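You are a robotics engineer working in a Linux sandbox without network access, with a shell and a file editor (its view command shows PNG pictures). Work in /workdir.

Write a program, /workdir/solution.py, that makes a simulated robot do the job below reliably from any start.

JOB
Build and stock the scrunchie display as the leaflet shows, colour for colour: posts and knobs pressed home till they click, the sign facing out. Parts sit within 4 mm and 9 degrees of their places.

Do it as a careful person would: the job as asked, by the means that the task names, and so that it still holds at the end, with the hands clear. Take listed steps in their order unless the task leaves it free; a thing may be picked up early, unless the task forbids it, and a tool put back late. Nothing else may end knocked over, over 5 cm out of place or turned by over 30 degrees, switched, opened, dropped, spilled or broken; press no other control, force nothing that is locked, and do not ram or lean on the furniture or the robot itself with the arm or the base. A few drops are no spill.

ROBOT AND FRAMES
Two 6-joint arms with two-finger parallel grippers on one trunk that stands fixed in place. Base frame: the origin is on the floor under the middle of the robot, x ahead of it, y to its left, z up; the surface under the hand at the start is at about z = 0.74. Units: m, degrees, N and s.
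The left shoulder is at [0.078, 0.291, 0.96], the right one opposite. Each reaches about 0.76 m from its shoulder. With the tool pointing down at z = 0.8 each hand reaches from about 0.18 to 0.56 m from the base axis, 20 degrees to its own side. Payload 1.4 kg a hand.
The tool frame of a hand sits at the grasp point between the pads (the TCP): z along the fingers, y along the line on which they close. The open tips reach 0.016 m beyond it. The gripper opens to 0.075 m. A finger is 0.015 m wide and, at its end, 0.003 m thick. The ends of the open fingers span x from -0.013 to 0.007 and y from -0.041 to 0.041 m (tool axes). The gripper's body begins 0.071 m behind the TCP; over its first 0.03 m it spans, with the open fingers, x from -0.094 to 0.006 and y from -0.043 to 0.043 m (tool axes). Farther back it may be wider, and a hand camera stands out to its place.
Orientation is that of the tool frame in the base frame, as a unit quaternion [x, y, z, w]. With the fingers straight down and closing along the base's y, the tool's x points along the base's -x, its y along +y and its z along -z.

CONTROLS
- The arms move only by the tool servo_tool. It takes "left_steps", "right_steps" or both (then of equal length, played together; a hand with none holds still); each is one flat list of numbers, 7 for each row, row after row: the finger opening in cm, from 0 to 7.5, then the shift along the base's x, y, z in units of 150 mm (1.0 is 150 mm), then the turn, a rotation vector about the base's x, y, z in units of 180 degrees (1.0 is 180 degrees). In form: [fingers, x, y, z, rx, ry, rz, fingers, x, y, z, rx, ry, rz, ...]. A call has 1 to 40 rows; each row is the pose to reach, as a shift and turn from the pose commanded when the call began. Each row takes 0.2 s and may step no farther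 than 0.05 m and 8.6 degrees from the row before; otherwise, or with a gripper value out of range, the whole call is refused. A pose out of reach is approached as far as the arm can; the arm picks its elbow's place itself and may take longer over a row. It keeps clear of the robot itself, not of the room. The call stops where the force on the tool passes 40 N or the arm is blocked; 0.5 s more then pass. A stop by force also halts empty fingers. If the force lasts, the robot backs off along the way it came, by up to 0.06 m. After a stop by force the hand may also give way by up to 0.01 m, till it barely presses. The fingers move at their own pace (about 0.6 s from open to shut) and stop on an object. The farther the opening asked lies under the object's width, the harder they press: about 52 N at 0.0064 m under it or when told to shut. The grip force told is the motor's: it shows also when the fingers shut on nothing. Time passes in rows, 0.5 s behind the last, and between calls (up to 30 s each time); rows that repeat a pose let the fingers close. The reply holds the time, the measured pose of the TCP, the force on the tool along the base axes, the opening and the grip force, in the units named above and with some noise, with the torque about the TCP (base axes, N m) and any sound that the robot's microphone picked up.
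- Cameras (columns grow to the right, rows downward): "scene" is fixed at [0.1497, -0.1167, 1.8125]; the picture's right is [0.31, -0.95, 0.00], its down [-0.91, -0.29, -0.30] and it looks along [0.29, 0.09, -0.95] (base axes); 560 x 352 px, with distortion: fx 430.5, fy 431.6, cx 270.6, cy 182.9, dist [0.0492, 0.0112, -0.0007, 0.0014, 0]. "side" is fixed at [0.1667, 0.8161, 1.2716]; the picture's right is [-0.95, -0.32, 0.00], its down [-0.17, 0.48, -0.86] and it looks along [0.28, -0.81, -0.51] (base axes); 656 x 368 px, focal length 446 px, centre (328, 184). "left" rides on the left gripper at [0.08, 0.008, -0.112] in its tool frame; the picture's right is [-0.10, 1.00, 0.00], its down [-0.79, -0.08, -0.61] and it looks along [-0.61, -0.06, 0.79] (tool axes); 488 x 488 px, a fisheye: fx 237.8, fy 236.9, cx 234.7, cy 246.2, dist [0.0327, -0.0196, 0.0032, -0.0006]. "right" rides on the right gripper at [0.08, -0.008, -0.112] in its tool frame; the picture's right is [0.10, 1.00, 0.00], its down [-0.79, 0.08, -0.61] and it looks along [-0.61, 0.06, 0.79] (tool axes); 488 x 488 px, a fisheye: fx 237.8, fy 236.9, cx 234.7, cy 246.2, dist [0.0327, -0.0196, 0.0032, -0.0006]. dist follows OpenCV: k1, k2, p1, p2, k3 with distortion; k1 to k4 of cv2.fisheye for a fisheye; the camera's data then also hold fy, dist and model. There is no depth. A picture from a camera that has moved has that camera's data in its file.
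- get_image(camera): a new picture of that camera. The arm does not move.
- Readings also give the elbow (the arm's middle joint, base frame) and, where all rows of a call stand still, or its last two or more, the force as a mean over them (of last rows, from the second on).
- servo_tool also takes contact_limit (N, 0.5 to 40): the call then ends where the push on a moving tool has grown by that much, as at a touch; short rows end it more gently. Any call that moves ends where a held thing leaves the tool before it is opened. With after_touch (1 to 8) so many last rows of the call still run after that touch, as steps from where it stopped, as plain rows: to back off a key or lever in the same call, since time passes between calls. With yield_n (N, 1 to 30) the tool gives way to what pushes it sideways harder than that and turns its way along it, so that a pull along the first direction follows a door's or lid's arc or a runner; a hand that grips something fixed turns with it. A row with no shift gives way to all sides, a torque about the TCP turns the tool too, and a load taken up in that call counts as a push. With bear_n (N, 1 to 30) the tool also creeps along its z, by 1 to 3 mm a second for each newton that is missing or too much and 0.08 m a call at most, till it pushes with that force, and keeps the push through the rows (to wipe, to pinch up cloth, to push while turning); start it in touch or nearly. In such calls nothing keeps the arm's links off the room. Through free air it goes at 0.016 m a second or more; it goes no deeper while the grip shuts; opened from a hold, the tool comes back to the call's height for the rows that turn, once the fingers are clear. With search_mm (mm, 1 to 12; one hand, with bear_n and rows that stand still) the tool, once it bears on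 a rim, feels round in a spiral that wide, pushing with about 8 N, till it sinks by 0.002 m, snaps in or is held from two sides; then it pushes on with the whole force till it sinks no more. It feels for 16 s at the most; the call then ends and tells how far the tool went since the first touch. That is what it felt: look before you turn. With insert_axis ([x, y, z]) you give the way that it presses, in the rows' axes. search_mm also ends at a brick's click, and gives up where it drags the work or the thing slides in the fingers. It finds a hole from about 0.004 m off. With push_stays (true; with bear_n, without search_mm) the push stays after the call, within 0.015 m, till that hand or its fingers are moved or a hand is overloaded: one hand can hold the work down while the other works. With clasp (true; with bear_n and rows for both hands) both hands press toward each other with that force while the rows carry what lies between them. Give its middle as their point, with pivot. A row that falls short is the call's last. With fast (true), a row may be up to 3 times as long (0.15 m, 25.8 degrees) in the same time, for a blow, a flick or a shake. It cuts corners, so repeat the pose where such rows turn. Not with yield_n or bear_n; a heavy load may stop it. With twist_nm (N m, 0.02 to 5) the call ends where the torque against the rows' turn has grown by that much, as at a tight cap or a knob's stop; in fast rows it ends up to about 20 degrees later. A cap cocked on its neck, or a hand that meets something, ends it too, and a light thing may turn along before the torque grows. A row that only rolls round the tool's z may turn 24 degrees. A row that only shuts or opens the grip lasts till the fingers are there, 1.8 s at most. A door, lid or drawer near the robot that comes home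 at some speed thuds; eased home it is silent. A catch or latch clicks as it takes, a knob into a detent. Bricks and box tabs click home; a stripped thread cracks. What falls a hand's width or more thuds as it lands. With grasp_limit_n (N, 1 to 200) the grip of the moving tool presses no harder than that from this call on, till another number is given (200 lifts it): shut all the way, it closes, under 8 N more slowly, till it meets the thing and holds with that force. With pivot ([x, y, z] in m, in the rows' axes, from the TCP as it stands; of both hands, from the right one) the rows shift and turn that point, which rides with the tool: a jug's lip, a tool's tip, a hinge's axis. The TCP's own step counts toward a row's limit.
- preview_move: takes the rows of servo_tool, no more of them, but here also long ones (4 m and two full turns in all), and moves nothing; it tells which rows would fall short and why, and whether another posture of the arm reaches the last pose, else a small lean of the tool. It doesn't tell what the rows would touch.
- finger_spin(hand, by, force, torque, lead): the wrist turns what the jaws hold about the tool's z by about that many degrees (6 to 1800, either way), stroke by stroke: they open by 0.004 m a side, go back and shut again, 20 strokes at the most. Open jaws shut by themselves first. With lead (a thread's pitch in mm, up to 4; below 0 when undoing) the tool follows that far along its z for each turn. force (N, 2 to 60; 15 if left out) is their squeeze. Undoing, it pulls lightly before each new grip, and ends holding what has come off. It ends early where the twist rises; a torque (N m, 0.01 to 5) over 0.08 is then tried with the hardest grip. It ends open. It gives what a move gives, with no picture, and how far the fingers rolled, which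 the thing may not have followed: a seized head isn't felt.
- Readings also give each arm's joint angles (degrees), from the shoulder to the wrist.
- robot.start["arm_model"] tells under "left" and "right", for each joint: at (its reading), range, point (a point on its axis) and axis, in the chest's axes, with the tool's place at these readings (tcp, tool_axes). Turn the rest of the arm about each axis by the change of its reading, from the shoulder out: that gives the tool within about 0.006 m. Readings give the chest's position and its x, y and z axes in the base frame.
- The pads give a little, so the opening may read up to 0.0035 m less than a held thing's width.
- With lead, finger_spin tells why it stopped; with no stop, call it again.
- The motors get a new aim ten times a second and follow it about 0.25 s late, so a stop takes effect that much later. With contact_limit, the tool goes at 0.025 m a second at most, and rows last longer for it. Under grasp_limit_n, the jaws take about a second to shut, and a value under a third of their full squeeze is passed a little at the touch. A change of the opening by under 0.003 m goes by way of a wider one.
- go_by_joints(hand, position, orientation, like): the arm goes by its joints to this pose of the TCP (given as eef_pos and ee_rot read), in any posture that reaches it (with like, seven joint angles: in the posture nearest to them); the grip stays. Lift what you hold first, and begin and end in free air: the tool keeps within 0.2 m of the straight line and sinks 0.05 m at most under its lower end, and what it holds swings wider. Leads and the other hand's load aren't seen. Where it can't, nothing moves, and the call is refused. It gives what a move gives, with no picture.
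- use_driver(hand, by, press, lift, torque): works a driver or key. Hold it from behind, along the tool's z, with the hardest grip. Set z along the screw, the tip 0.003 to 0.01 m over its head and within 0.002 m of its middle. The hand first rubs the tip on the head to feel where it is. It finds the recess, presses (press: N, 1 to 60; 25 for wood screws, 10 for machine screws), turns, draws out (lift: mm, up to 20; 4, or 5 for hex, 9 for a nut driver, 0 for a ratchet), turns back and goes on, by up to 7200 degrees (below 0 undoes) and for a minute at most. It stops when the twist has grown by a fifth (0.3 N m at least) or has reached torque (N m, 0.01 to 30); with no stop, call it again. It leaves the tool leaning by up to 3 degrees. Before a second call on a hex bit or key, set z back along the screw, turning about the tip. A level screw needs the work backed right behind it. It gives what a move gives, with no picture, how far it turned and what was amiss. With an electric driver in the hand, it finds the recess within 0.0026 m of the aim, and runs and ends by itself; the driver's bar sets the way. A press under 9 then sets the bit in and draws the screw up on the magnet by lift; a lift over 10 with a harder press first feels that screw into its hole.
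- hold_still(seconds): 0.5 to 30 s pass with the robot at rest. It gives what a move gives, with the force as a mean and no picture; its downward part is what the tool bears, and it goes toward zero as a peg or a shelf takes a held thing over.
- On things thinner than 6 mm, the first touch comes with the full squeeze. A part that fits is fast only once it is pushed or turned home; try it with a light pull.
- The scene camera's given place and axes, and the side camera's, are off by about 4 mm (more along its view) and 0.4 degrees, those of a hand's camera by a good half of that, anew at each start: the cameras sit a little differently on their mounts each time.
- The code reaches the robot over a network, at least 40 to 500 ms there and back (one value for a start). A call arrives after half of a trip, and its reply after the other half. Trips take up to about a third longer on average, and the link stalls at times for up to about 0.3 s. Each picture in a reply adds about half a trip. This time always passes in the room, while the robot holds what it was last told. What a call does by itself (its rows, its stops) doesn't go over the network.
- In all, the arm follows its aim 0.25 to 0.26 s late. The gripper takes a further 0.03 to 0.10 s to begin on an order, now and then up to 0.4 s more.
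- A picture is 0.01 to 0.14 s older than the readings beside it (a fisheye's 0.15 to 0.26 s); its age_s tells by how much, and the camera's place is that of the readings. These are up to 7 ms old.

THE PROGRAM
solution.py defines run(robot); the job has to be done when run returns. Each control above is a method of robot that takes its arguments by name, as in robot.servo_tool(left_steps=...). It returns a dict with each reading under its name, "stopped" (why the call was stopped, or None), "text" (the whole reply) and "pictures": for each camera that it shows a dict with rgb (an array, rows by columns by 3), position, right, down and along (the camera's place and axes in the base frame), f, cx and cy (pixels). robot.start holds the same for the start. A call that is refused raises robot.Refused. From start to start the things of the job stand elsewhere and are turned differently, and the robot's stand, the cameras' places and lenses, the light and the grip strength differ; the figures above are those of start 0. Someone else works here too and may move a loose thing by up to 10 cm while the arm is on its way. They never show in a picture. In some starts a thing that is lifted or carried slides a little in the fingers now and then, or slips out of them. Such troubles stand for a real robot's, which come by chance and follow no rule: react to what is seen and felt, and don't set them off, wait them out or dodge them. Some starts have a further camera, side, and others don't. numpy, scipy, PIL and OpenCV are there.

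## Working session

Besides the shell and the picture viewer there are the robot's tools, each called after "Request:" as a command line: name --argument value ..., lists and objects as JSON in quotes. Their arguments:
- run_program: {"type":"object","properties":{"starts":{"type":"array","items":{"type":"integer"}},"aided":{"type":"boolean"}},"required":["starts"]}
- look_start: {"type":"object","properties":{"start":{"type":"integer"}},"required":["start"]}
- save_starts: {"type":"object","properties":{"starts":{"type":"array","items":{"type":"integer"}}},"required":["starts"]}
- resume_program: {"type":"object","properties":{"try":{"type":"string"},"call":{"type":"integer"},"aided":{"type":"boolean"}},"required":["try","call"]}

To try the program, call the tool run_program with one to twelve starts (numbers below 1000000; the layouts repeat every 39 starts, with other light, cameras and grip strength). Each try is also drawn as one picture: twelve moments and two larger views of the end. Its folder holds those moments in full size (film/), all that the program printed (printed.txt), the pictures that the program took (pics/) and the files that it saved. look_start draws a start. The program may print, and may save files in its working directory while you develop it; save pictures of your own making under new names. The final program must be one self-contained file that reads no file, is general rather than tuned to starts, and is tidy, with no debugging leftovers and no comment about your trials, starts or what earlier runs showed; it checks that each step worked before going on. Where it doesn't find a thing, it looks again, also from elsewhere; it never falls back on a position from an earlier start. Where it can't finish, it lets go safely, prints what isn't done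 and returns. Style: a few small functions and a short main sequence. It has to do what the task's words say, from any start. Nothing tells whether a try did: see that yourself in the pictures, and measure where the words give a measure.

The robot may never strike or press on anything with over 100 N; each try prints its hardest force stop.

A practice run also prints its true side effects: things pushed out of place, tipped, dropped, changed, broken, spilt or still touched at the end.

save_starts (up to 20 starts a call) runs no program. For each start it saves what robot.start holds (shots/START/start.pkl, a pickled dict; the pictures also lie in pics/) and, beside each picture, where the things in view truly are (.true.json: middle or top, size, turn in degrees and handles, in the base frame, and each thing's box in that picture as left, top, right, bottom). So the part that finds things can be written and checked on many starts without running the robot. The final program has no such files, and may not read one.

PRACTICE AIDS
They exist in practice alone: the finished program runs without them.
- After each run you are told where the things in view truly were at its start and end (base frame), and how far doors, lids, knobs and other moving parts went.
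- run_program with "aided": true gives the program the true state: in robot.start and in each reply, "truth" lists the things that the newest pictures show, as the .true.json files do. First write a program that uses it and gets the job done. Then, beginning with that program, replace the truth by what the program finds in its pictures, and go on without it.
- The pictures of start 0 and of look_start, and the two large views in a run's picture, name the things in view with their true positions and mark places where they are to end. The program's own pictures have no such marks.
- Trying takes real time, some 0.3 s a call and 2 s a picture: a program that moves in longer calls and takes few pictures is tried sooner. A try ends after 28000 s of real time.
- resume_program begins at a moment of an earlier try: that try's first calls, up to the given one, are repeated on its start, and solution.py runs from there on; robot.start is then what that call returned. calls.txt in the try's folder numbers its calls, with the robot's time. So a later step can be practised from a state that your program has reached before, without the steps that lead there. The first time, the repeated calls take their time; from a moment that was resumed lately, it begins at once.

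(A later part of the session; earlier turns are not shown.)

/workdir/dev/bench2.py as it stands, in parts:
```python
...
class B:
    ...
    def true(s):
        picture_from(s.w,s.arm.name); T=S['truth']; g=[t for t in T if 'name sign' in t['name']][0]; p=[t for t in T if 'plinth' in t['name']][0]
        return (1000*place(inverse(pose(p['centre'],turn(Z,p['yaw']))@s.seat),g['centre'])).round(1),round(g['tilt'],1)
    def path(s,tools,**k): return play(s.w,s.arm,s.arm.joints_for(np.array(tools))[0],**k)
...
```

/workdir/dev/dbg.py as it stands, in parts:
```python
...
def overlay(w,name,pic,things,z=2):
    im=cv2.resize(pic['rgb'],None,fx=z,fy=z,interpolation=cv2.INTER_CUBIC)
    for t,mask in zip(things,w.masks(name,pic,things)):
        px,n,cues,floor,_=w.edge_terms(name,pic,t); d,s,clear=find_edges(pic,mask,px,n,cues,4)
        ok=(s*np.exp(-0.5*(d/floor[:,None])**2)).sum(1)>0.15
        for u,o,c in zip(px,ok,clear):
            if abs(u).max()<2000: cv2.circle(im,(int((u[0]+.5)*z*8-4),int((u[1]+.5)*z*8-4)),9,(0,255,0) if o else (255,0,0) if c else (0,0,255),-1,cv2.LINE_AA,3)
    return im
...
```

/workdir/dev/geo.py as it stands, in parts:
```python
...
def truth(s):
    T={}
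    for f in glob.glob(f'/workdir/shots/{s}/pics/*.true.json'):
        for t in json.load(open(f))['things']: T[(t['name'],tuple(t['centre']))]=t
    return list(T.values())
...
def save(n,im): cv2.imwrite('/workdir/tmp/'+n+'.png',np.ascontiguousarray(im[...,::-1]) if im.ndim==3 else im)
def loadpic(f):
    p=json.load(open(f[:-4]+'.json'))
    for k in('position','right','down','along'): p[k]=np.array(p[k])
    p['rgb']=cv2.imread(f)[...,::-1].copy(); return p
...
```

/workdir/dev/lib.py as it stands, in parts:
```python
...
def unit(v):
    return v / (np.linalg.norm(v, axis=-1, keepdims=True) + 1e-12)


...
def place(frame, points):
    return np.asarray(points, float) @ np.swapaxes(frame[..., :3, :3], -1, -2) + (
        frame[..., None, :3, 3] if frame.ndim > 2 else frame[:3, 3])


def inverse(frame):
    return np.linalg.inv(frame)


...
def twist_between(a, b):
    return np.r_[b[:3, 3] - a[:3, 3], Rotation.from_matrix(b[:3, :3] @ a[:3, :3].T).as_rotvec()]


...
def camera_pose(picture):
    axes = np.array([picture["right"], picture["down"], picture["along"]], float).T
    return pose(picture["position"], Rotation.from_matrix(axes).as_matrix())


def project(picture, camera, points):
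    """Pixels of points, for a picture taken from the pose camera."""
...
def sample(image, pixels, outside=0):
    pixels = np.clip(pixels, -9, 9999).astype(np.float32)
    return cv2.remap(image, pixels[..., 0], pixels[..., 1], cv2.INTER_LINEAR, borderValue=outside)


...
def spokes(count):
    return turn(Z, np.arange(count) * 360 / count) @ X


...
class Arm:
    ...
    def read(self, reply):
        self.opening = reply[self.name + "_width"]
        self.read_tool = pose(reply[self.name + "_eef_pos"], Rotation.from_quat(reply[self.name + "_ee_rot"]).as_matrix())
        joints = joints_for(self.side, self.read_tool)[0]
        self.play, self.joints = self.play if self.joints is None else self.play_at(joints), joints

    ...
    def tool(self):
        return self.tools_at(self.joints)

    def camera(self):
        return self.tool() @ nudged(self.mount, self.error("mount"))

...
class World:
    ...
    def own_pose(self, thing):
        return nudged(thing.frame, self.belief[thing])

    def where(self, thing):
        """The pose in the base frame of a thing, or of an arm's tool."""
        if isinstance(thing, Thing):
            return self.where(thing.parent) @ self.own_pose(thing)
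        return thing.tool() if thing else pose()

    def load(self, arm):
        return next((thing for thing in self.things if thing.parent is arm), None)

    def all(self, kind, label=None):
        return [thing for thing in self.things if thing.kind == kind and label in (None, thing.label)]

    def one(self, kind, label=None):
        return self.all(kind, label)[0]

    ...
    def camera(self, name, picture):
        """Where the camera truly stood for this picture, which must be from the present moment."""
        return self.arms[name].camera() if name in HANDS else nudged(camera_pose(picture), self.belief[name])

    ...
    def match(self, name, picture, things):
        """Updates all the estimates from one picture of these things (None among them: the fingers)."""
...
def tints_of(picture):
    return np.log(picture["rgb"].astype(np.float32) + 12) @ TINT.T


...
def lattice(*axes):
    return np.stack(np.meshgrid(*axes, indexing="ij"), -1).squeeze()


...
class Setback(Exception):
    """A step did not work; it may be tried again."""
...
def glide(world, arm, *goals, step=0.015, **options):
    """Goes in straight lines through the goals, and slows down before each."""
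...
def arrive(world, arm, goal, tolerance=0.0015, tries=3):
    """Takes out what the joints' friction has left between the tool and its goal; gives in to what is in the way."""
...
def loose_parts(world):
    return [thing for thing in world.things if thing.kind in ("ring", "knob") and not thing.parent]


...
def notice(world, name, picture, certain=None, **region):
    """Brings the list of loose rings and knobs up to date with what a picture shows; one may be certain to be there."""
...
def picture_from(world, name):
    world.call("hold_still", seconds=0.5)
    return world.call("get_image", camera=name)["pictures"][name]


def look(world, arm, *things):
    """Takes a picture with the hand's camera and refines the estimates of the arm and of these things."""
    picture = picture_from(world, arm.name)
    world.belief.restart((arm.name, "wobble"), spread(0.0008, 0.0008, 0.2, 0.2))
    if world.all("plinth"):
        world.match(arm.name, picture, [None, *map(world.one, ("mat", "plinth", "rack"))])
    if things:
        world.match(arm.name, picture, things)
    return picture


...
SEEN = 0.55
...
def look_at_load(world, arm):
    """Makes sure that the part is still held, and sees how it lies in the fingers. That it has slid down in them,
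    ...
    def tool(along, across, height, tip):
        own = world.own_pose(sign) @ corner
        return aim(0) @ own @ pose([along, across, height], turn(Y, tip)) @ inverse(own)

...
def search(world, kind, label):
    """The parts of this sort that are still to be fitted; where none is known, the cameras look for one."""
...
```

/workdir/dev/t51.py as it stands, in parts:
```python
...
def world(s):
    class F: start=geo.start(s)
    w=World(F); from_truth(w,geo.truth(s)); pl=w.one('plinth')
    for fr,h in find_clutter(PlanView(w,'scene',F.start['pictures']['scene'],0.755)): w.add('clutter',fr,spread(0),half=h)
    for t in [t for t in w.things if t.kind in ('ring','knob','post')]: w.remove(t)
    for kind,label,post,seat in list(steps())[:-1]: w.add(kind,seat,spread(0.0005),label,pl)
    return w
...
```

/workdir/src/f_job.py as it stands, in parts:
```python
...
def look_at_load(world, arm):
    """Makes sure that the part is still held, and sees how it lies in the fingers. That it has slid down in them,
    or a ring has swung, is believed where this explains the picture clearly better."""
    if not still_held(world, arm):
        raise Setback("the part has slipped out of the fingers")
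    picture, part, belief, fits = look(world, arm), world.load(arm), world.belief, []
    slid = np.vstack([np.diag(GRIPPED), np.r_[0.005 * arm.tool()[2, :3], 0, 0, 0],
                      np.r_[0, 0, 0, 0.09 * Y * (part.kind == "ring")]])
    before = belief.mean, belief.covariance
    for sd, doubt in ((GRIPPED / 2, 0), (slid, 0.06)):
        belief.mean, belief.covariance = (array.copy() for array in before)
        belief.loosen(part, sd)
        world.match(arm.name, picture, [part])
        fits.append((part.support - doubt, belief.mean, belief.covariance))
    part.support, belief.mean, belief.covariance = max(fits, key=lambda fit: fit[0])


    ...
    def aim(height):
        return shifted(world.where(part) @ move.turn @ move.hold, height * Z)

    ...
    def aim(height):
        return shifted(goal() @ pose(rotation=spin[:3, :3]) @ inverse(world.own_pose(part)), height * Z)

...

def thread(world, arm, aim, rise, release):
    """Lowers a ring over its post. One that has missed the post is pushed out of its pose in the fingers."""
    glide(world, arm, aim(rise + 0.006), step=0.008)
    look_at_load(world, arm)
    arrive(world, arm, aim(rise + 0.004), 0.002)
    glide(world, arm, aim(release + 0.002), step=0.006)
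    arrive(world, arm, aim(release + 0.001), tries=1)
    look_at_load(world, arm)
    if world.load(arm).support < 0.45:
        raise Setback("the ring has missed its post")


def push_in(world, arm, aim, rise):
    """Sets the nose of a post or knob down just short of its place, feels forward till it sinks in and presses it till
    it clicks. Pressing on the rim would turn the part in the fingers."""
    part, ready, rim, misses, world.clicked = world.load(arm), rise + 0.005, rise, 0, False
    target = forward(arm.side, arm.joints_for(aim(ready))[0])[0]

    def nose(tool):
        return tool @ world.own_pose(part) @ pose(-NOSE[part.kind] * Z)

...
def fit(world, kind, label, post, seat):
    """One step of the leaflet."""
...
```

```bash
cd /workdir/dev; export OMP_NUM_THREADS=1; python - <<'E'
from geo import *
ims=[]
for n in ('173','176','183','189'):
    im=cv2.imread(f'/workdir/runs/053_start261/ov/{n}_left.jpg'); k=im.shape[0]/488
    ims.append(cv2.resize(im[int(110*k):int(290*k),int(140*k):int(320*k)][::-1,::-1,::-1],(480,480),interpolation=cv2.INTER_CUBIC))
save('a',np.hstack(ims))
E
cd ../runs; python - <<'E'
import re,glob,numpy as np
for f in ['027_start6','029_start25','029_start35','031_start24','031_start25','032_start63','032_start64']:
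    out=[];cur=None
    for l in open(f+'/trace.txt'):
        m=re.search(r'plan_move ring (\w+) at \[(.*?)\].* (left|right) tilt (-?\d+)',l)
        if m: cur=[m.group(4),m.group(2)]; out.append(cur); last=None
        elif 'plan_move' in l: cur=None
        m=re.search(r'^\s*(\d+).*rin .*err (\[.*?\]) tilt (\S+)',l)
        if m and cur is not None:
            if last==m.group(1): cur.pop()
            cur.append(re.sub(r'\s+',' ',m.group(2))+m.group(3)); last=m.group(1)
    print(f)
    for o in out: print('  ',*o)
E
```

```text
027_start6
   30 0.37  0.36  0.755 [-3.9 -2.7 -0.8]16/16 [-4.1 -3. -0.4]16/16 [-4.1 -3.3 1.5]16/17 [-6.1 0.2 0.9]1/2 [-5.8 0.5 0.5]1/1 [-5.6 -1.7 -1.1]0/0
   30  0.364 -0.192  0.762 [-4.4 -4.5 -0. ]0/0 [-3.8 -4.4 0. ]0/0 [-2.7 -2.1 0.4]0/3 [-5.3 -1.7 0.5]0/4 [-5.8 -0.7 0.9]4/1 [-4. -2.5 -1.5]0/0
   -15 0.228 0.216 0.762 [-4.7 -0.9 -0.4]0/0 [-4.7 -1. -0.5]0/0 [-5. -2. -4.7]0/2 [-4.7 -2.4 -0.9]0/2 [-4.9 -1.6 -0.7]0/2 [-3.7 -2. -1.6]0/0
   15  0.492 -0.306  0.762 [-4.1 -2.7 -0.2]0/0 [-4.2 -2.7 0.1]0/0 [-2.7 -0.9 1.2]1/2 [-5.6 -2.9 0.1]0/1 [-6.5 -2. 0.4]0/1 [-5.4 -1. 1.3]0/0
   30 0.448 0.172 0.762 [-4. -1.8 -0.1]0/0 [-4.5 -1.7 0.2]0/0 [-4.8 -1. 0.8]0/2 [-6. -1.7 1. ]1/4 [-5.4 -1.2 1.2]1/2 [-4.4 -3.1 0.2]0/0
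   0 0.186 0.044 0.762 [-2.7 -1.5 -0.1]0/0 [-3.3 -2.6 0.1]0/0 [-5.4 -2.7 1.9]0/3 [-4.4 -2.1 2.4]0/3 [-4.1 -1.8 0.4]0/0
   15 0.33  0.222 0.762 [-5.3 -2.1 -0.1]0/0 [-5.5 -2. 0.2]0/0 [-5.6 -2.4 0.1]0/2 [-5.8 -0.2 1.7]0/1 [-6.3 -0.2 2.2]0/1 [-5. -2.2 -0. ]0/0
   -15  0.226 -0.364  0.762
   15  0.294 -0.346  0.762 [-4.4 -4.5 0. ]0/0 [-4.9 -4.5 0.1]0/0 [-4.4 -4.2 -0.3]0/2 [-5.7 -3.9 2.1]1/2 [-6.1 -3.6 1.4]1/2 [-4.6 -3.5 1.2]0/0
   0  0.198 -0.158  0.762 [-4.4 -2.5 -0.4]0/0 [-4.1 -2.8 0.2]1/1 [-4.9 -3.2 -0.2]1/3 [-5.7 -3.9 -0.1]1/3 [-4.6 -3.4 -0.4]0/0
029_start25
   15 0.338 0.29  0.762 [ 6.2 -1.4 -0.1]0/0 [ 6. -1.4 -0.1]0/0 [ 6.7 -1.5 0.9]1/2 [ 5.9 -2. 0.6]1/1 [ 6.7 -2.5 -0.4]1/1 [ 6.9 -2.1 -0. ]0/0
   30 0.342 0.032 0.762 [ 4.7 -1.5 -0.1]0/0 [ 4.5 -1.5 -0.1]0/0 [ 5. -1.7 0.3]1/0 [ 5.1 -2.4 -1.2]1/1 [ 4. -2.2 -0.3]1/1 [ 6. -2.2 -2.3]0/0
   30  0.318 -0.116  0.762 [ 4.6 -1.6 -0. ]0/0 [ 4.3 -1.4 0.4]0/0 [ 4.3 -1.3 0.2]1/0 [ 2.9 -2.2 -1. ]1/1 [ 2.9 -1.6 0.3]1/1 [ 4.8 -1.4 0.2]0/0
   15 0.485 0.468 0.75  [ 6.2 -0.8 -0. ]0/0 [ 6.3 -0.9 0.3]0/0 [ 5.4 -0.5 -0.6]1/5 [ 4.6 -1. -0.3]2/6 [ 4.1 -1.7 -0.3]2/5 [ 5.3 -1.7 2.3]0/0
   30  0.328 -0.196  0.762 [ 3.5 -3.7 0.1]0/0 [ 3.4 -3.1 0.4]0/0 [ 3.6 -2.3 0.4]1/1 [ 3.7 -2.2 -0.1]1/2 [ 4.1 -3. 0.2]1/4 [ 4.3 -2.8 0.8]0/0
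   42  0.632 -0.144  0.762 [ 3.1 -6.1 -0.1]0/0 [ 2.6 -6.5 0.1]0/0 [ 2.1 -7.1 0.5]0/1 [-1. -5.8 0.3]1/3 [-3. -5.6 1.5]0/0
   42  0.573 -0.154  0.764 [-0.3 -6.4 1.6]0/1 [-0.1 -6.7 1.8]0/1 [ 0.1 -7.5 0.5]0/1 [-0. -6.2 1.9]2/2 [-0.4 -6.8 0.4]2/2 [ 3.8 -1.8 20.5]0/0
   30 0.65  0.37  0.762 [ 5.1 -0.9 -0.2]0/0 [ 4.9 -0.9 -0.2]0/0 [ 4.8 -1.2 -1.2]1/1 [ 4.1 -1.8 -0.9]1/5 [ 4.6 -2.2 -1. ]1/4 [ 3.9 -1.8 0.2]0/0
   30 0.448 0.276 0.762 [ 4.3 -2. -0.2]0/0 [ 4.3 -2. -0.2]0/0 [ 4.3 -1.5 -0.4]0/1 [ 2.8 -1.2 1.2]1/3 [ 3.5 -1.2 -0.4]1/3 [ 6.3 -1. 20.8]0/0 [ 4.3 -2. 18.1]0/0 [ 4.3 -2. 17.4]0/0
029_start35
   15 0.548 0.358 0.762 [ 3.1 3.2 -0.5]0/0 [ 3.1 3.1 -0.5]0/0 [ 3.5 2.9 -0.6]1/2 [ 2.8 2.8 -1.7]0/1 [ 2.6 3.1 -1.7]1/0 [3. 2.2 0.5]0/0
   30  0.264 -0.     0.762 [2.4 1.3 0.3]0/0 [2.3 1.8 0.8]0/0 [ 1.5 2.8 -0. ]0/2 [ 2.1 3. -1.5]1/4 [ 1.6 3.1 -2.2]1/3 [ 2.2 1.7 -0.3]0/0
   15 0.334 0.386 0.762 [ 2.7 4.3 -0.5]0/0 [ 2.5 4.3 -0.5]0/0 [ 2.5 3.1 -1.4]0/1 [ 3.7 3.7 -0.8]0/0 [ 3.8 4.3 -0.6]0/0 [4. 2.9 0.3]0/0
   30  0.526 -0.184  0.762 [ 1.9 1.9 -0.1]0/0 [ 1.8 2. -0.1]0/0 [ 2.8 2.9 -0.1]0/4 [2.4 3.1 0.4]1/4 [1.8 3.1 0.1]1/4 [2.5 1.7 1.5]0/0
   30 0.432 0.25  0.762 [ 4.4 3.2 -0.5]0/0 [ 4.3 3.2 -0.6]0/0 [ 4.3 3.2 -1.2]0/1 [4.5 2.7 0.3]0/3 [ 3.8 3.1 -1.3]1/1 [3.9 2.9 1.9]0/0
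   30  0.335 -0.341  0.757 [2.7 1.7 0.6]21/21 [2.5 1.7 0.8]21/21 [2.2 1.7 0.3]21/17 [5.4 3.8 0.5]1/4 [4.5 3.2 0.4]1/3 [5. 2.9 2.3]0/0
   -15 0.236 0.098 0.762 [ 2.3 3.9 -0.4]0/0 [ 2.5 4.1 -0.4]0/0 [ 3.9 4.5 -1.3]1/3 [ 4.3 3.6 -0.5]0/1 [ 4.4 3.9 -1. ]0/2 [ 4.9 3.9 -0.3]0/0
   30  0.261 -0.351  0.753 [ 2. 1.3 -1.7]16/10 [ 2. 1.4 -1.3]16/10 [2.7 3.2 0.6]10/7 [ 5.5 3.7 -0.1]1/2 [ 5.4 3.3 -0.2]1/3 [ 4.4 3.6 -0.1]0/0
   15  0.264 -0.234  0.762 [ 3. 2. -0.1]0/0 [2.9 1.8 0.1]0/0 [3.1 2.1 0.1]0/4 [ 3.1 3.2 -1.1]0/5 [ 3.9 2.4 -1.1]1/4 [4.1 3.5 0.5]0/0
031_start24
   30 0.354 0.342 0.761 [-2.5 -2.2 0.4]31/27 [-2.6 -2.1 0.2]31/27 [-1.5 -2.6 0.1]30/31 [-2.6 -3.5 -1.8]4/5 [-2.3 -4.5 -2.2]4/4 [-2.6 -4.3 -1.4]3/2 [-3.4 -3.4 -0.6]0/0
   30 0.456 0.15  0.762 [-3.1 -2.5 -0.3]0/0 [-3.2 -2.5 -0.3]0/0 [-3.3 -2.7 -0.2]1/1 [-2.3 -2.6 -0.8]1/1 [-2.6 -2.5 -0.3]1/1 [-2.4 -2.7 -0.7]2/0 [-2.5 -1.7 -0.4]0/0
   30  0.352 -0.172  0.762 [-2.1 -3.3 -0.3]0/0 [-2.1 -3.1 -0.5]0/0 [-1.7 -4.9 -1.6]1/4 [-2.5 -3.4 -1.3]0/4 [-2.9 -3.7 -2. ]1/3 [-4.1 -3.1 -1.7]1/3 [-3.4 -2.4 -0.4]0/0
   15  0.522 -0.202  0.762 [-3.1 -4.4 -0.6]0/0 [-3. -4.5 -0.9]0/0 [-3.7 -3.8 -1.7]0/5 [-2.9 -3.1 -2.4]0/1 [-3.2 -3.1 -1.7]0/2 [-3.9 -2.8 -1.3]0/1 [-3.4 -3.4 0.1]0/0
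   15  0.414 -0.419  0.75  [-3.4 -4.3 -0.5]0/0 [-3.3 -4.5 -0.6]0/0 [-2.9 -3.5 -1.6]0/2 [-3. -4.6 -0.7]1/3 [-3.7 -4. -0.2]1/3 [-3.3 -3.7 1.1]1/1 [-2.6 -3. 0.4]0/0
   15  0.533 -0.369  0.762 [-14.2 -4.5 -0.1]0/0 [-13.3 -4.6 -0. ]0/0 [-11.6 -2.5 3.1]0/6 [-2.7 -9. 4. ]0/1 [-2. -8.1 3.3]0/1 [-3.4 -7.3 2.3]4/0 [-3.6 -3.5 0.3]0/0
   42 0.64  0.347 0.759 [ 0.4 -2.4 0.7]26/24 [ 0.2 -2.7 0.6]26/24 [-1.2 -4. 1.5]24/26 [-4. -2.9 0.4]0/3 [-3.7 -2.8 0.6]0/0 [-0.8 -7.9 1.8]27/5 [-3.2 -2.5 -0.3]0/0
   15 0.536 0.25  0.762 [-1.6 -2.8 -0.2]0/0 [-1.7 -2.9 0.1]0/0 [-1.7 -3.7 -0.8]1/2 [-3.1 -3.4 -1.7]1/0 [-3.4 -2.7 -2.3]1/1 [-3.7 -3.2 0.4]1/1 [-3. -2.4 -0.1]0/0
   42 0.676 0.246 0.762 [-1. -1.6 -0.4]0/0 [-1.2 -1.6 0.1]0/0 [-1.5 -2.7 1. ]0/1 [-4.3 -2.2 0.5]0/0 [-3.6 -2. -0.6]1/3 [-3.5 -2. -3.2]0/2 [-2.9 -1.6 0.3]0/0
031_start25
   15 0.338 0.29  0.762 [ 5.9 -1.5 -0.2]0/0 [ 5.7 -1.5 -0.2]0/0 [ 5.9 -0.8 0.3]0/1 [ 6.2 -2.5 0. ]0/1 [ 5.8 -2. -0.6]1/1 [ 6.4 -2.1 -1. ]0/2 [ 7.1 -1.8 -0.5]0/0
   30 0.342 0.032 0.762 [ 4.6 -1.8 -0.5]0/0 [ 4.7 -2. -0.7]0/0 [ 4.9 -2. 0.2]1/2 [ 5.9 -2.7 -1.3]0/1 [ 5.5 -2.7 -1.5]0/1 [ 5.8 -2.4 -1.2]1/2 [ 5.5 -1.5 -0.3]0/0
   30  0.318 -0.116  0.762 [ 4.6 -2. -0. ]0/0 [ 4.5 -1.9 0. ]0/0 [ 4.6 -2.8 0.8]0/1 [ 4.4 -2.3 -0.1]2/3 [ 4.8 -1.6 0. ]3/1 [ 4.8 -2.5 -0.4]4/1 [ 4.5 -2.8 -0.2]0/0
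   15 0.485 0.468 0.75  [ 6. -0.5 -0.1]0/0 [ 6. -0.6 0. ]0/0 [ 5.5 -1.5 0.7]1/2 [ 5.1 -1.6 -1.1]1/1 [ 5.7 -2.3 -0.3]0/2 [ 5.1 -1.6 -0.7]1/0 [ 6. -3.2 0.4]0/0
   30  0.328 -0.196  0.762 [ 3.5 -3.4 -0.2]0/0 [ 3.4 -3.1 -0.2]0/0 [ 1.4 -3.4 -0.2]1/2 [ 4.5 -2.6 0.6]1/4 [ 4.8 -2.2 -1.1]1/1 [ 4.3 -2.7 -2.5]1/0 [ 4.8 -2.9 0.3]0/0
   42  0.632 -0.144  0.762 [ 3.1 -5.9 -0.5]0/0 [ 2.8 -6.1 -0.2]0/0 [ 2.7 -6.3 0. ]0/3 [ 3.4 -5.2 0. ]1/2 [ 2.6 -5. -0.7]0/1 [ 5.7 -0.6 -17. ]22/3 [ 4.2 -1.4 0.2]0/0
   30 0.65  0.37  0.762 [ 5.6 -1.7 -0.4]0/0 [ 5.8 -1.6 -0.7]0/0 [ 6.3 -2.1 -0.6]1/2 [ 5. -3.2 -1.2]1/1 [ 4.9 -2.9 -1.1]1/1 [ 5.5 -3.6 -1.2]1/1 [ 5.1 -4.2 -0.4]0/0
   30 0.448 0.276 0.762 [ 4.9 -2.5 -0.4]0/0 [ 4.9 -2.5 -0.5]0/0 [ 5.1 -1.9 -1.4]0/2 [ 4. -2.1 -1.4]0/1 [ 4.5 -2.3 -1.1]0/4 [ 4.4 -3.1 0.1]1/1 [ 3.9 -2.8 -0.4]0/0
   30 0.398 0.11  0.762 [ 2.4 -3.1 0. ]0/0 [ 2.4 -2.6 -0. ]0/0 [ 2.3 -1.3 1.6]0/0 [ 2.7 -4.7 0.4]0/2 [ 2.8 -4.5 -0.5]1/0 [ 2.7 -4.5 -1.1]8/0 [ 4.9 -3.5 -0.2]0/0
032_start63
   30 0.344 0.344 0.76  [-11. -1.6 -0.5]31/27 [-11. -1.5 -0.6]31/27 [-9.8 -2.8 0.1]29/31 [-9.4 -1.7 -1.7]2/3 [-10. -2. -0.8]1/2 [-9.4 -2.6 -1.5]1/3 [-9.4 -2.4 -0.5]0/0
   30 0.446 0.152 0.762 [-10.8 -1.4 -0.3]0/0 [-10.9 -1.6 -0.4]0/0 [-10.7 -1.7 0.1]0/2 [-9.4 -1.7 -0.8]1/1 [-9.2 -2.1 -1.9]0/1 [-8.1 -2.4 -0.8]0/2 [-9.2 -1.6 -0.4]0/0
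   30  0.344 -0.174  0.762 [-8.3 -3.4 -0.4]0/0 [ 5.5 46.5 -0.1]0/0
   15  0.332 -0.224  0.762 [-9. -4. -0.2]0/0 [-9.1 -4. -0.1]0/0 [-9.5 -4.3 1.8]0/1 [-7.7 -3.5 1.2]1/4 [-7.5 -4. 1.8]1/1 [-8.9 -3.9 0.4]1/2 [-8.2 -3.4 -0.2]0/0
   15  0.516 -0.2    0.762 [-8.6 -2.4 -0.6]0/0 [-8.5 -2.5 -1. ]0/0 [-8.2 -1.9 -1.9]0/5 [-9.4 -0.9 -2.2]0/0 [-9. -1.1 -1.2]0/2 [-9.1 -1.4 -1.1]1/1 [-9.4 -1.9 0. ]0/0
   15  0.41 -0.42  0.75 [-6.4 -5.1 -0.3]0/0 [-6.5 -5. -0.6]0/0 [-6.5 -4.5 -0.8]0/1 [-9.4 -1.3 -2.9]1/3 [-8.9 -1.4 -2.3]1/3 [-9.5 -2. 0.1]1/1 [-8.7 -1.9 0.2]0/0
   15  0.548 -0.364  0.762 [-8.3 -2.4 -0.3]0/0 [-8.2 -2.4 -0.1]0/0 [-8.5 -1.5 -0.6]0/0 [-9.3 -2.9 0.1]1/3 [-10.2 -3.5 -0. ]1/3 [-10. -2.6 0.9]1/1 [-9.2 -3. 0.5]0/0
   42 0.628 0.351 0.758 [-9.8 0.8 -0.1]26/23 [-9.9 0.6 -0. ]26/23 [-10.9 0.1 -0.1]21/23 [-9.4 -2.1 -1.5]3/4 [-9.2 -1.9 0.1]2/1 [-9.7 -2.3 -1.4]2/2 [-9.8 -2.4 -0.3]0/0
   15 0.524 0.25  0.762 [-11.7 -1.4 -0.3]0/0 [-11.9 -1.5 -0.3]0/0 [-11.4 -1.5 -1.3]1/1 [-9.7 -2.1 -0.4]1/3 [-10.2 -2.6 -0.6]0/2 [-10.7 -2. 1.2]4/0 [-9. -2.8 0.1]0/0
   42 0.668 0.25  0.762 [-11. 1.6 -0.3]0/0 [-11.6 2. 0.3]0/0 [-12.6 2.8 1. ]0/2 [-9.8 -0.7 0.1]0/1 [-9.9 -0.5 0.2]0/0 [-5.4 -5. 0.8]25/1 [-8.5 -3.5 -0. ]0/0
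032_start64
   15 0.348 0.292 0.762 [13.4 1.7 -0.2]0/0 [13.3 1.6 -0.2]0/0 [13.3 1.8 -0.5]0/0 [14.6 1.8 -1.7]0/1 [14.6 1.9 -0.5]0/1 [14.7 2.1 -2.2]0/5 [13.4 1.9 -0.5]0/0
   30 0.491 0.471 0.75  [13.8 3.3 0.5]0/2 [13.9 3.6 0.5]0/2 [13.1 2.8 -0.2]0/0 [14.2 1.3 -1.1]3/1 [14. 1.8 -0.4]2/2 [14.5 2.5 -1.9]2/2 [13.3 2.2 -0. ]0/0
   30 0.408 0.114 0.762 [11.9 0. 0.1]0/0 [11.5 0.2 0.3]0/0 [13.7 0.8 0.6]0/0 [14.6 2.4 -0.3]0/1 [14.3 1.3 -0.7]0/0 [14.9 1.3 0.2]1/1 [14.7 1.6 -0.2]0/0
   15 0.352 0.034 0.762 [12.6 -0.2 -0.3]0/0 [13.3 0. -0.6]0/0 [14.1 0.2 -0.5]0/1 [14. -0.1 -0.6]0/0 [13.8 -0.2 -0.2]0/1 [13.8 0.7 -0.4]0/0 [13. 1.1 0.1]0/0
   30  0.344 -0.19   0.762 [14.4 0.1 -0.2]0/0 [14.7 0.4 0. ]0/0 [16.6 0.9 1. ]0/2 [14.5 2.2 1.7]1/5 [14.3 2.1 1.1]0/3 [19.2 -1.8 12.3]0/1 [15.2 1.9 0.4]0/0
   42  0.644 -0.138  0.762 [15.9 -1.1 -0.6]0/0 [15.7 -1.2 -0.4]0/0 [15.2 -0.8 -0.2]0/3 [13.8 0.2 -0.5]0/4 [14.1 -0. -0.4]0/2 [18.4 6.9 7.1]0/0 [14.7 1.6 0.3]0/0
   30 0.658 0.376 0.762 [13.5 4.3 -0.4]0/0 [13.7 4.4 -0.7]0/0 [14.4 4.4 -0.8]0/2 [14.7 1.2 0.1]0/4 [15.1 1.1 -0.9]0/1 [15.1 1.1 -3.1]1/0 [15.9 1.5 -0.3]0/0
   30 0.456 0.28  0.762 [14. 1.5 -0.4]0/0 [14. 1.4 -0.5]0/0 [15.1 2. -1. ]0/2 [16.4 1.9 -2.2]0/2 [16.2 1.8 -0.3]0/3 [16. 1.6 -0.5]0/2 [16.6 1.9 -0.6]0/0
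   30  0.332 -0.112  0.762 [16. 0.6 -0.1]0/0 [15.9 0.6 -0.2]0/0 [15.7 0.6 0.6]0/2 [14.6 1.4 -2.4]0/5 [14.1 0.7 0.5]1/2 [13.8 1. -2.1]1/1 [15.6 2.8 0.2]0/0
```

View /workdir/tmp/a.png

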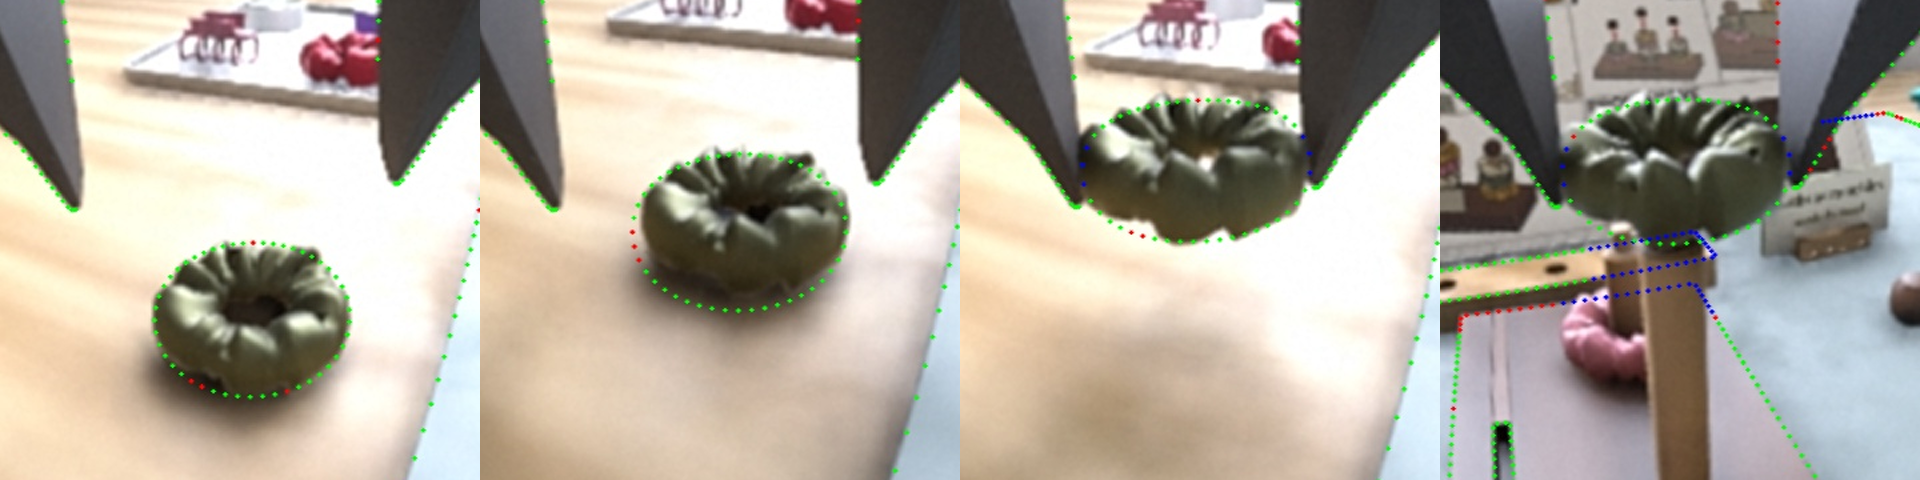

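Request:
save_starts --starts '[245,246,247,249,250,251,253,254,255,257,260,264,266]'

```text
shots/245: start.pkl, pics/000_scene.true.json, pics/000_right.true.json, pics/000_left.true.json, pics/000_side.true.json
shots/246: start.pkl, pics/000_scene.true.json, pics/000_right.true.json, pics/000_left.true.json, pics/000_side.true.json
shots/247: start.pkl, pics/000_scene.true.json, pics/000_right.true.json, pics/000_left.true.json, pics/000_side.true.json
shots/249: start.pkl, pics/000_scene.true.json, pics/000_right.true.json, pics/000_left.true.json, pics/000_side.true.json
shots/250: start.pkl, pics/000_scene.true.json, pics/000_right.true.json, pics/000_left.true.json, pics/000_side.true.json
shots/251: start.pkl, pics/000_scene.true.json, pics/000_right.true.json, pics/000_left.true.json, pics/000_side.true.json
shots/253: start.pkl, pics/000_scene.true.json, pics/000_right.true.json, pics/000_left.true.json, pics/000_side.true.json
shots/254: start.pkl, pics/000_scene.true.json, pics/000_right.true.json, pics/000_left.true.json, pics/000_side.true.json
shots/255: start.pkl, pics/000_scene.true.json, pics/000_right.true.json, pics/000_left.true.json, pics/000_side.true.json
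shots/257: start.pkl, pics/000_scene.true.json, pics/000_right.true.json, pics/000_left.true.json, pics/000_side.true.json
shots/260: start.pkl, pics/000_scene.true.json, pics/000_right.true.json, pics/000_left.true.json, pics/000_side.true.json
shots/264: start.pkl, pics/000_scene.true.json, pics/000_right.true.json, pics/000_left.true.json, pics/000_side.true.json
shots/266: start.pkl, pics/000_scene.true.json, pics/000_right.true.json, pics/000_left.true.json, pics/000_side.true.json
```

```bash
cd /workdir/dev; export OMP_NUM_THREADS=1; ls ../runs/048_start245 ../runs/049_start250 ../runs/048_start249 | tr '\n' ' '; cp lib.py /workdir/tmp/lib_052.py
(printf "%s\n" 050_start246 050_start251 050_start254 050_start257 051_start247 051_start255 051_start260 051_start264 051_start266 053_start252 | xargs -P2 -I{} sh -c 'timeout 200 python replay.py {} 2 > ../tmp/rep_{}.txt 2>&1') > /dev/null 2>&1 &
ls ../runs/055_start261/pics
```

```text
../runs/048_start245: calls.txt film film.png ov pics printed.txt snap solution.py trace.txt  ../runs/048_start249: calls.txt film film.png ov pics printed.txt snap solution.py trace.txt  ../runs/049_start250: calls.txt film film.png ov pics printed.txt snap solution.py trace.txt 192_left.json
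192_left.png
194_left.json
194_left.png
196_left.json
196_left.png
198_left.json
198_left.png
201_left.json
201_left.png
203_left.json
203_left.png
```

```bash
cd /workdir/dev; export OMP_NUM_THREADS=1; cat > e87.py <<'E'
import geo, pickle, lib, dbg, copy
from lib import *
ims=[]
for n in ('192','194','196','198','201','203'):
    w,name,pic,_=pickle.load(open('/workdir/runs/053_start261/snap/189_left.pkl','rb')); arm=w.arms['left']
    lib.picture_from=lambda w,name:pic
    lib.look_at_load(w,arm); ring=w.load(arm); before=w.own_pose(ring); s0=ring.support
    pic=geo.loadpic(f'/workdir/runs/055_start261/pics/{n}_left.png'); t=camera_pose(pic)@inverse(arm.mount)
    arm.read({'left_eef_pos':t[:3,3],'left_ee_rot':Rotation.from_matrix(t[:3,:3]).as_quat(),'left_width':0.0533})
    lib.look_at_load(w,arm)
    print(n,round(s0,2),round(ring.support,2),dbg.fmt(twist_between(before,w.own_pose(ring))))
    im=dbg.overlay(w,'left',pic,[ring]); k=im.shape[0]/488
    ims.append(cv2.resize(im[int(130*k):int(290*k),int(150*k):int(310*k)][::-1,::-1],(300,300),interpolation=cv2.INTER_CUBIC))
geo.save('a',np.hstack(ims))
E
python e87.py
```

```text
192 0.83 0.81 [-0.  -0.   0.4][-0.   0.3  0. ]
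194 0.83 0.79 [-0.  -0.1  0.3][-0.   0.2  0. ]
196 0.83 0.75 [ 0.2 -0.2  0.8][-0.2  8.5  0.1]
198 0.83 0.67 [2.2 0.6 3.3][-0.4  7.1  0.3]
201 0.83 0.74 [-0.1  0.   0.1][-0.1 -0.1  0.1]
203 0.83 0.68 [-2.3 -0.7 -2.5][ -0.1 -10.2   0.1]
```

View /workdir/tmp/a.png

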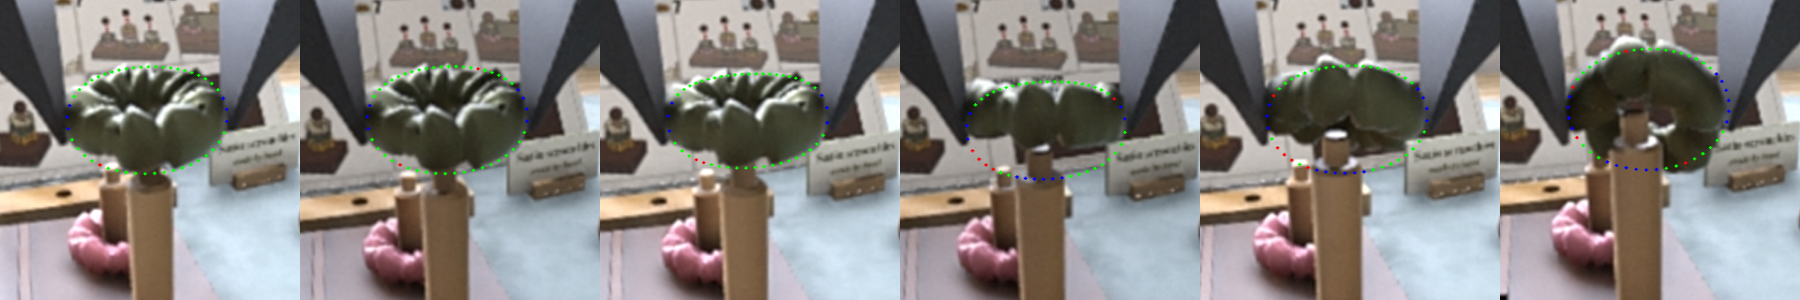

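```bash
cd /workdir/dev; export OMP_NUM_THREADS=1; tail -n3 ../tmp/rep_05*.txt; grep -n "def sample" -A8 lib.py; cat > e88.py <<'E'
import geo, pickle, lib, dbg, glob, sys, os
from lib import *
def kept(world, arm, before, after, reach=6, near=True):
    ring=world.load(arm); frame=world.where(ring)
    out=spokes(72)
    if near: out=out[out@unit(place(inverse(frame),arm.camera()[:3,3])*[1,1,0])>0.3]
    pixels=project(before,arm.camera(),place(frame,out*np.linspace(0.012,0.024,9)[:,None,None]+0.003*Z))
    light=[tints_of(p)[...,2] for p in (before,after)]
    pleats=sample(light[0],pixels).ravel()
    return max(np.corrcoef(pleats,sample(light[1],pixels+s).ravel())[0,1] for s in lattice(range(-2,3,2),range(-reach,reach+1,2)).reshape(-1,2))
if __name__=='__main__':
    w,name,pic,_=pickle.load(open('/workdir/runs/053_start261/snap/189_left.pkl','rb')); arm=w.arms['left']
    for n in ('192','194','196','198','201','203'):
        q=geo.loadpic(f'/workdir/runs/055_start261/pics/{n}_left.png'); print(n,[round(kept(w,arm,pic,q,r,near),2) for r,near in((4,1),(8,1),(4,0))])
    for run in sys.argv[1:]:
        F=sorted(glob.glob(f'/workdir/runs/{run}/snap/*t.pkl')); seq=[]; out=[]
        for f in F:
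            w,name,pic,T=pickle.load(open(f,'rb')); arm=w.arms[name]; ring=w.load(arm)
            if ring and ring.kind=='ring' and min(np.linalg.norm((w.where(ring)-w.where(p))[:2,3]) for p in w.all('post'))<0.015: seq.append((w,arm,pic,os.path.basename(f)[:3]))
            else:
                if len(seq)>=2:
                    (w0,a0,p0,n0),(w1,a1,p1,n1)=seq[-2:]
                    out.append(n0+':'+'/'.join(f'{100*kept(w0,a0,p0,p1,r,near):.0f}' for r,near in((4,1),(8,1),(4,0))))
                seq=[]
        print(run,*out)
E
python e88.py 031_start24 031_start25 032_start63 032_start64 048_start245 048_start249 049_start250 049_start253 051_start252
```

```text
==> ../tmp/rep_050_start246.txt <==

==> ../tmp/rep_050_start251.txt <==
108:def sample(image, pixels, outside=0):
109-    pixels = np.clip(pixels, -9, 9999).astype(np.float32)
110-    return cv2.remap(image, pixels[..., 0], pixels[..., 1], cv2.INTER_LINEAR, borderValue=outside)
111-
112-
113-def cover(mask, pixels):
114-    cv2.fillConvexPoly(mask, cv2.convexHull(pixels.round().astype(np.int32)), 1)
115-
116-
192 [np.float64(1.0), np.float64(1.0), np.float64(1.0)]
194 [np.float64(1.0), np.float64(1.0), np.float64(1.0)]
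196 [np.float64(0.92), np.float64(0.92), np.float64(0.72)]
198 [np.float64(0.37), np.float64(0.48), np.float64(0.1)]
201 [np.float64(0.11), np.float64(0.21), np.float64(0.02)]
203 [np.float64(0.19), np.float64(0.19), np.float64(-0.04)]
031_start24 141:75/75/59 167:61/61/75 198:88/88/68 225:94/94/77 255:87/87/76 282:95/95/76 315:19/19/14 343:74/74/74 374:98/98/87
031_start25 131:90/90/80 158:87/87/82 184:94/94/84 211:83/83/75 240:78/78/53 270:42/42/13 302:58/58/59 333:97/97/73 361:84/84/68
032_start63 158:80/80/65 185:56/56/78 226:96/96/43 254:98/98/82 281:93/93/80 310:94/94/51 347:70/70/62 379:77/77/58 410:8/8/0
032_start64 123:91/91/78 151:59/59/75 178:89/89/75 202:93/93/68 231:3/5/17 265:26/37/14 301:44/55/38 329:97/97/73 355:95/95/78
048_start245 127:73/73/60 154:60/60/71 181:93/93/92 205:77/77/61 230:77/77/76 254:72/72/63 278:94/94/76 307:70/70/53 332:41/41/80
048_start249 140:83/83/73 170:29/56/36 194:86/86/81 222:97/97/85 247:85/85/73 271:80/80/80 299:98/98/64 325:96/96/77 351:85/85/85
049_start250 128:63/63/68 157:98/98/89 197:96/96/89 225:89/89/79 253:50/50/72 283:30/30/56 314:81/81/80 339:87/87/70 367:87/87/85
049_start253 190:92/92/61 216:81/81/81 242:94/94/83 277:98/98/77 307:79/79/81 334:95/95/64 362:51/51/36 387:97/97/70 411:94/94/88
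051_start252 175:78/78/74 205:74/74/70 234:93/93/89 268:99/99/86 298:23/26/29 324:97/97/86 357:98/98/86
```

```bash
cd /workdir/dev; export OMP_NUM_THREADS=1; cat > e89.py <<'E'
import geo, pickle, lib, dbg, glob, sys, os, copy
from lib import *
def load(f): return pickle.load(open(f,'rb'))
def run_variant(f0,f1,v):
    w,name,pic,_=load(f0); arm=w.arms[name]
    part=min((r for r in loose_parts(w) if r.kind=='ring'),key=lambda r:np.linalg.norm((w.where(r)-arm.tool())[:2,3]))
    w.match(name,pic,[None,*map(w.one,('mat','plinth','rack'))]); planned=w.where(part); w.match(name,pic,[part]); s0=part.support; p0=w.where(part)[:3,3]
    if v=='A': notice(w,name,pic,part if part.support>SEEN else None,centre=planned[:2,3],half=(0.14,0.14))
    if part not in w.things: return None
    p1=w.where(part)[:3,3]
    w1,_,pic1,_=load(f1); a1=w1.arms[name]; arm.joints,arm.play,arm.read_tool=a1.joints,a1.play,a1.read_tool
    lib.picture_from=lambda w,n:pic1
    look(w,arm,part)
    return w,arm,part,s0,p0,p1,pic1
for run in sys.argv[1:]:
    F=sorted(glob.glob(f'/workdir/runs/{run}/snap/*t.pkl')); st=[]
    T=[np.array(t['centre']) for t in geo.truth(run.split('start')[1]) if 'scrunchie' in t['name']]
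    P=[np.array(t['centre']) for t in geo.truth(run.split('start')[1]) if 'plinth' in t['name']][0]
    for f in F:
        w,name,pic,_=load(f); l=w.load(w.arms[name]); st.append(l.kind if l else None)
    for i in range(2,len(F)):
        if st[i]=='ring' and st[i-1] is None and st[i-2] is None:
            A=run_variant(F[i-2],F[i-1],'A')
            if not A: continue
            w,arm,part,s0,p0,p1,pic1=A; off=w.where(w.one('plinth'))[:3,3]-P
            away=unit((p0-arm.camera()[:3,3])*[1,1,0]); true=min(T,key=lambda t:np.linalg.norm(t+off-p0))+off
            e=lambda p:f'{1000*(p-true)@away:5.1f}'
            elev=np.degrees(np.arcsin(unit(arm.camera()[:3,3]-p0)[2]))
            line=f'{run} {os.path.basename(F[i-2])[:3]} {part.label:5} z{true[2]:.3f} el{elev:.0f} hover {e(p0)} {s0:.2f} A {e(w.where(part)[:3,3])} {part.support:.2f}'
            if np.linalg.norm(p1-p0)>0.001:
                w,arm,part,*_=run_variant(F[i-2],F[i-1],'B'); line+=f' | sighting {e(p1)} B {e(w.where(part)[:3,3])} {part.support:.2f}'
            print(line,flush=True)
E
sleep 200; tail -n2 ../tmp/rep_05*.txt
```

```text
==> ../tmp/rep_050_start246.txt <==
camera differs at 375
calls 374 real 77

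==> ../tmp/rep_050_start251.txt <==
calls 603 real 103

==> ../tmp/rep_050_start254.txt <==
calls 563 real 94

==> ../tmp/rep_050_start257.txt <==
camera differs at 152
calls 151 real 27

==> ../tmp/rep_051_start247.txt <==
calls 562 real 106

==> ../tmp/rep_051_start255.txt <==
184 Setback: things have moved about the ring
calls 615 real 118

==> ../tmp/rep_051_start260.txt <==

==> ../tmp/rep_051_start264.txt <==
```

```bash
cd /workdir; python - <<'E'
p='src/f_job.py'; s=open(p).read()
old=s[s.index('def thread('):s.index('def push_in(')]
new='''def has_swung(world, arm, before, after):
    """Whether the pleats on the near side of the held ring have left their place in the hand's picture."""
    ring, out = world.where(world.load(arm)), spokes(72)
    out = out[out @ unit(place(inverse(ring), arm.camera()[:3, 3]) * [1, 1, 0]) > 0.3]
    pixels = project(before, arm.camera(), place(ring, out * np.linspace(0.012, 0.024, 9)[:, None, None] + 0.003 * Z))
    pleats, light = sample(tints_of(before)[..., 2], pixels).ravel(), tints_of(after)[..., 2]
    return all(np.corrcoef(pleats, sample(light, pixels + shift).ravel())[0, 1] < 0.5
               for shift in product(range(-2, 3, 2), range(-8, 9, 2)))


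def thread(world, arm, aim, rise, release):
    """Lowers a ring over its post. One that meets the post's top swings in the fingers, and would be pushed out of them."""
    glide(world, arm, aim(rise + 0.006), step=0.008)
    before = look_at_load(world, arm)
    arrive(world, arm, aim(rise + 0.004), 0.002)
    glide(world, arm, aim(rise - 0.011), step=0.005)
    if has_swung(world, arm, before, picture_from(world, arm.name)):
        raise Setback("the ring has met the top of its post")
    glide(world, arm, aim(release + 0.002), step=0.006)
    arrive(world, arm, aim(release + 0.001), tries=1)
    look_at_load(world, arm)
    if world.load(arm).support < 0.45:
        raise Setback("the ring has missed its post")


'''
s=s.replace(old,new)
old='''    part.support, belief.mean, belief.covariance = max(fits, key=lambda fit: fit[0])
'''
assert old in s; s=s.replace(old,old+"    return picture\n")
open(p,'w').write(s)
E
cd dev; export OMP_NUM_THREADS=1; sleep 120;  tail -n2 ../tmp/rep_051_start26*.txt ../tmp/rep_053*; pgrep -f replay.py
```

```text
==> ../tmp/rep_051_start260.txt <==
calls 593 real 118

==> ../tmp/rep_051_start264.txt <==
calls 585 real 113

==> ../tmp/rep_051_start266.txt <==

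==> ../tmp/rep_053_start252.txt <==
14896
15002
15003
15004
15006
15007
15008
```

```bash
cd /workdir/dev; export OMP_NUM_THREADS=1; sleep 45; (python e89.py 053_start261 050_start246 050_start251 050_start254 051_start247 051_start255 048_start245 048_start249 > ../tmp/v1.txt 2>&1 &) ; python e89.py 051_start260 051_start264 049_start250 049_start253 051_start266 053_start252 > ../tmp/v2.txt 2>&1; sleep 15; cat ../tmp/v1.txt ../tmp/v2.txt | cut -c5- | sed 's/start//' | awk '{h=$7;a=$10; if (NF>11 || h>3.5 || h<-3.5 || a>3.5 || a<-3.5) print; n++} END{print n}'
```

```text
261 173 green z0.750 el32 hover   0.6 0.79 A  -6.3 0.74 | sighting  -6.8 B   0.8 0.75
246 167 green z0.762 el36 hover  -1.7 0.76 A   1.4 0.73 | sighting   4.6 B  -1.6 0.74
246 260 cream z0.762 el49 hover  -1.3 0.80 A   1.0 0.76 | sighting   5.6 B  -1.2 0.76
246 315 pink  z0.762 el60 hover  -4.2 0.83 A  -4.4 0.84
251 315 green z0.755 el16 hover   3.4 0.77 A   4.5 0.79
247 168 green z0.762 el36 hover  -3.2 0.75 A  -0.6 0.75 | sighting   3.0 B  -3.1 0.72
247 366 gold  z0.750 el32 hover  -4.8 0.83 A  -4.9 0.80
255 363 pink  z0.762 el47 hover -77.4 0.77 A -77.4 0.78
249 282 pink  z0.762 el59 hover  -3.6 0.82 A  -3.9 0.80
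264 265 cream z0.762 el51 hover  -0.6 0.68 A   4.9 0.56 | sighting   8.4 B  -0.8 0.66
264 299 green z0.762 el33 hover  -3.0 0.68 A  -2.5 0.68 | sighting   3.7 B  -3.3 0.62
250 180 gold  z0.762 el47 hover  56.6 0.82 A  56.4 0.82
250 237 cream z0.750 el32 hover  -4.2 0.74 A  -4.7 0.73
250 265 green z0.760 el54 hover   6.1 0.76 A   0.8 0.72 | sighting  -0.2 B   6.3 0.73
253 320 green z0.762 el47 hover -31.4 0.81 A -31.4 0.80
118
```

```bash
cd /workdir/dev; export OMP_NUM_THREADS=1; python - <<'E'
s=open('e89.py').read()
s=s.replace("if v=='A': notice","if v in 'AC': notice")
s=s.replace("    p1=w.where(part)[:3,3]\n","    if v=='C': w.match(name,pic,[part]); s0=part.support\n    p1=w.where(part)[:3,3]\n")
s=s.replace("            print(line,flush=True)","""                w,arm,part,s0,_,p1,_=run_variant(F[i-2],F[i-1],'C'); line+=f' | rematch {e(p1)} {s0:.2f} C {e(w.where(part)[:3,3])} {part.support:.2f}'
                print(line,flush=True)""")
open('e89.py','w').write(s)
E
(python e89.py 053_start261 050_start246 051_start247 031_start24 031_start25 032_start63  > ../tmp/v1.txt 2>&1 &) ; python e89.py 051_start264 049_start250 032_start64 046_start185 046_start127 040_start87 > ../tmp/v2.txt 2>&1; sleep 5; cat ../tmp/v1.txt ../tmp/v2.txt | cut -c1-200
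```

```text
053_start261 173 green z0.750 el32 hover   0.6 0.79 A  -6.3 0.74 | sighting  -6.8 B   0.8 0.75 | rematch  -3.3 0.74 C  -2.9 0.76
050_start246 167 green z0.762 el36 hover  -1.7 0.76 A   1.4 0.73 | sighting   4.6 B  -1.6 0.74 | rematch   0.6 0.77 C   0.5 0.75
050_start246 260 cream z0.762 el49 hover  -1.3 0.80 A   1.0 0.76 | sighting   5.6 B  -1.2 0.76 | rematch   0.5 0.78 C   0.4 0.75
051_start247 168 green z0.762 el36 hover  -3.2 0.75 A  -0.6 0.75 | sighting   3.0 B  -3.1 0.72 | rematch  -0.8 0.75 C  -0.9 0.75
051_start264 265 cream z0.762 el51 hover  -0.6 0.68 A   4.9 0.56 | sighting   8.4 B  -0.8 0.66 | rematch   6.6 0.55 C   6.3 0.55
051_start264 299 green z0.762 el33 hover  -3.0 0.68 A  -2.5 0.68 | sighting   3.7 B  -3.3 0.62 | rematch  -0.4 0.68 C  -0.2 0.68
049_start250 265 green z0.760 el54 hover   6.1 0.76 A   0.8 0.72 | sighting  -0.2 B   6.3 0.73 | rematch   0.8 0.71 C   0.7 0.70
Traceback (most recent call last):
  File "/workdir/dev/e89.py", line 19, in <module>
    P=[np.array(t['centre']) for t in geo.truth(run.split('start')[1]) if 'plinth' in t['name']][0]
      ~~~~~~~~~~~~~~~~~~~~~~~~~~~~~~~~~~~~~~~~~~~~~~~~~~~~~~~~~~~~~~~~~~~~~~~~~~~~~~~~~~~~~~~~~~^^^
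IndexError: list index out of range
```

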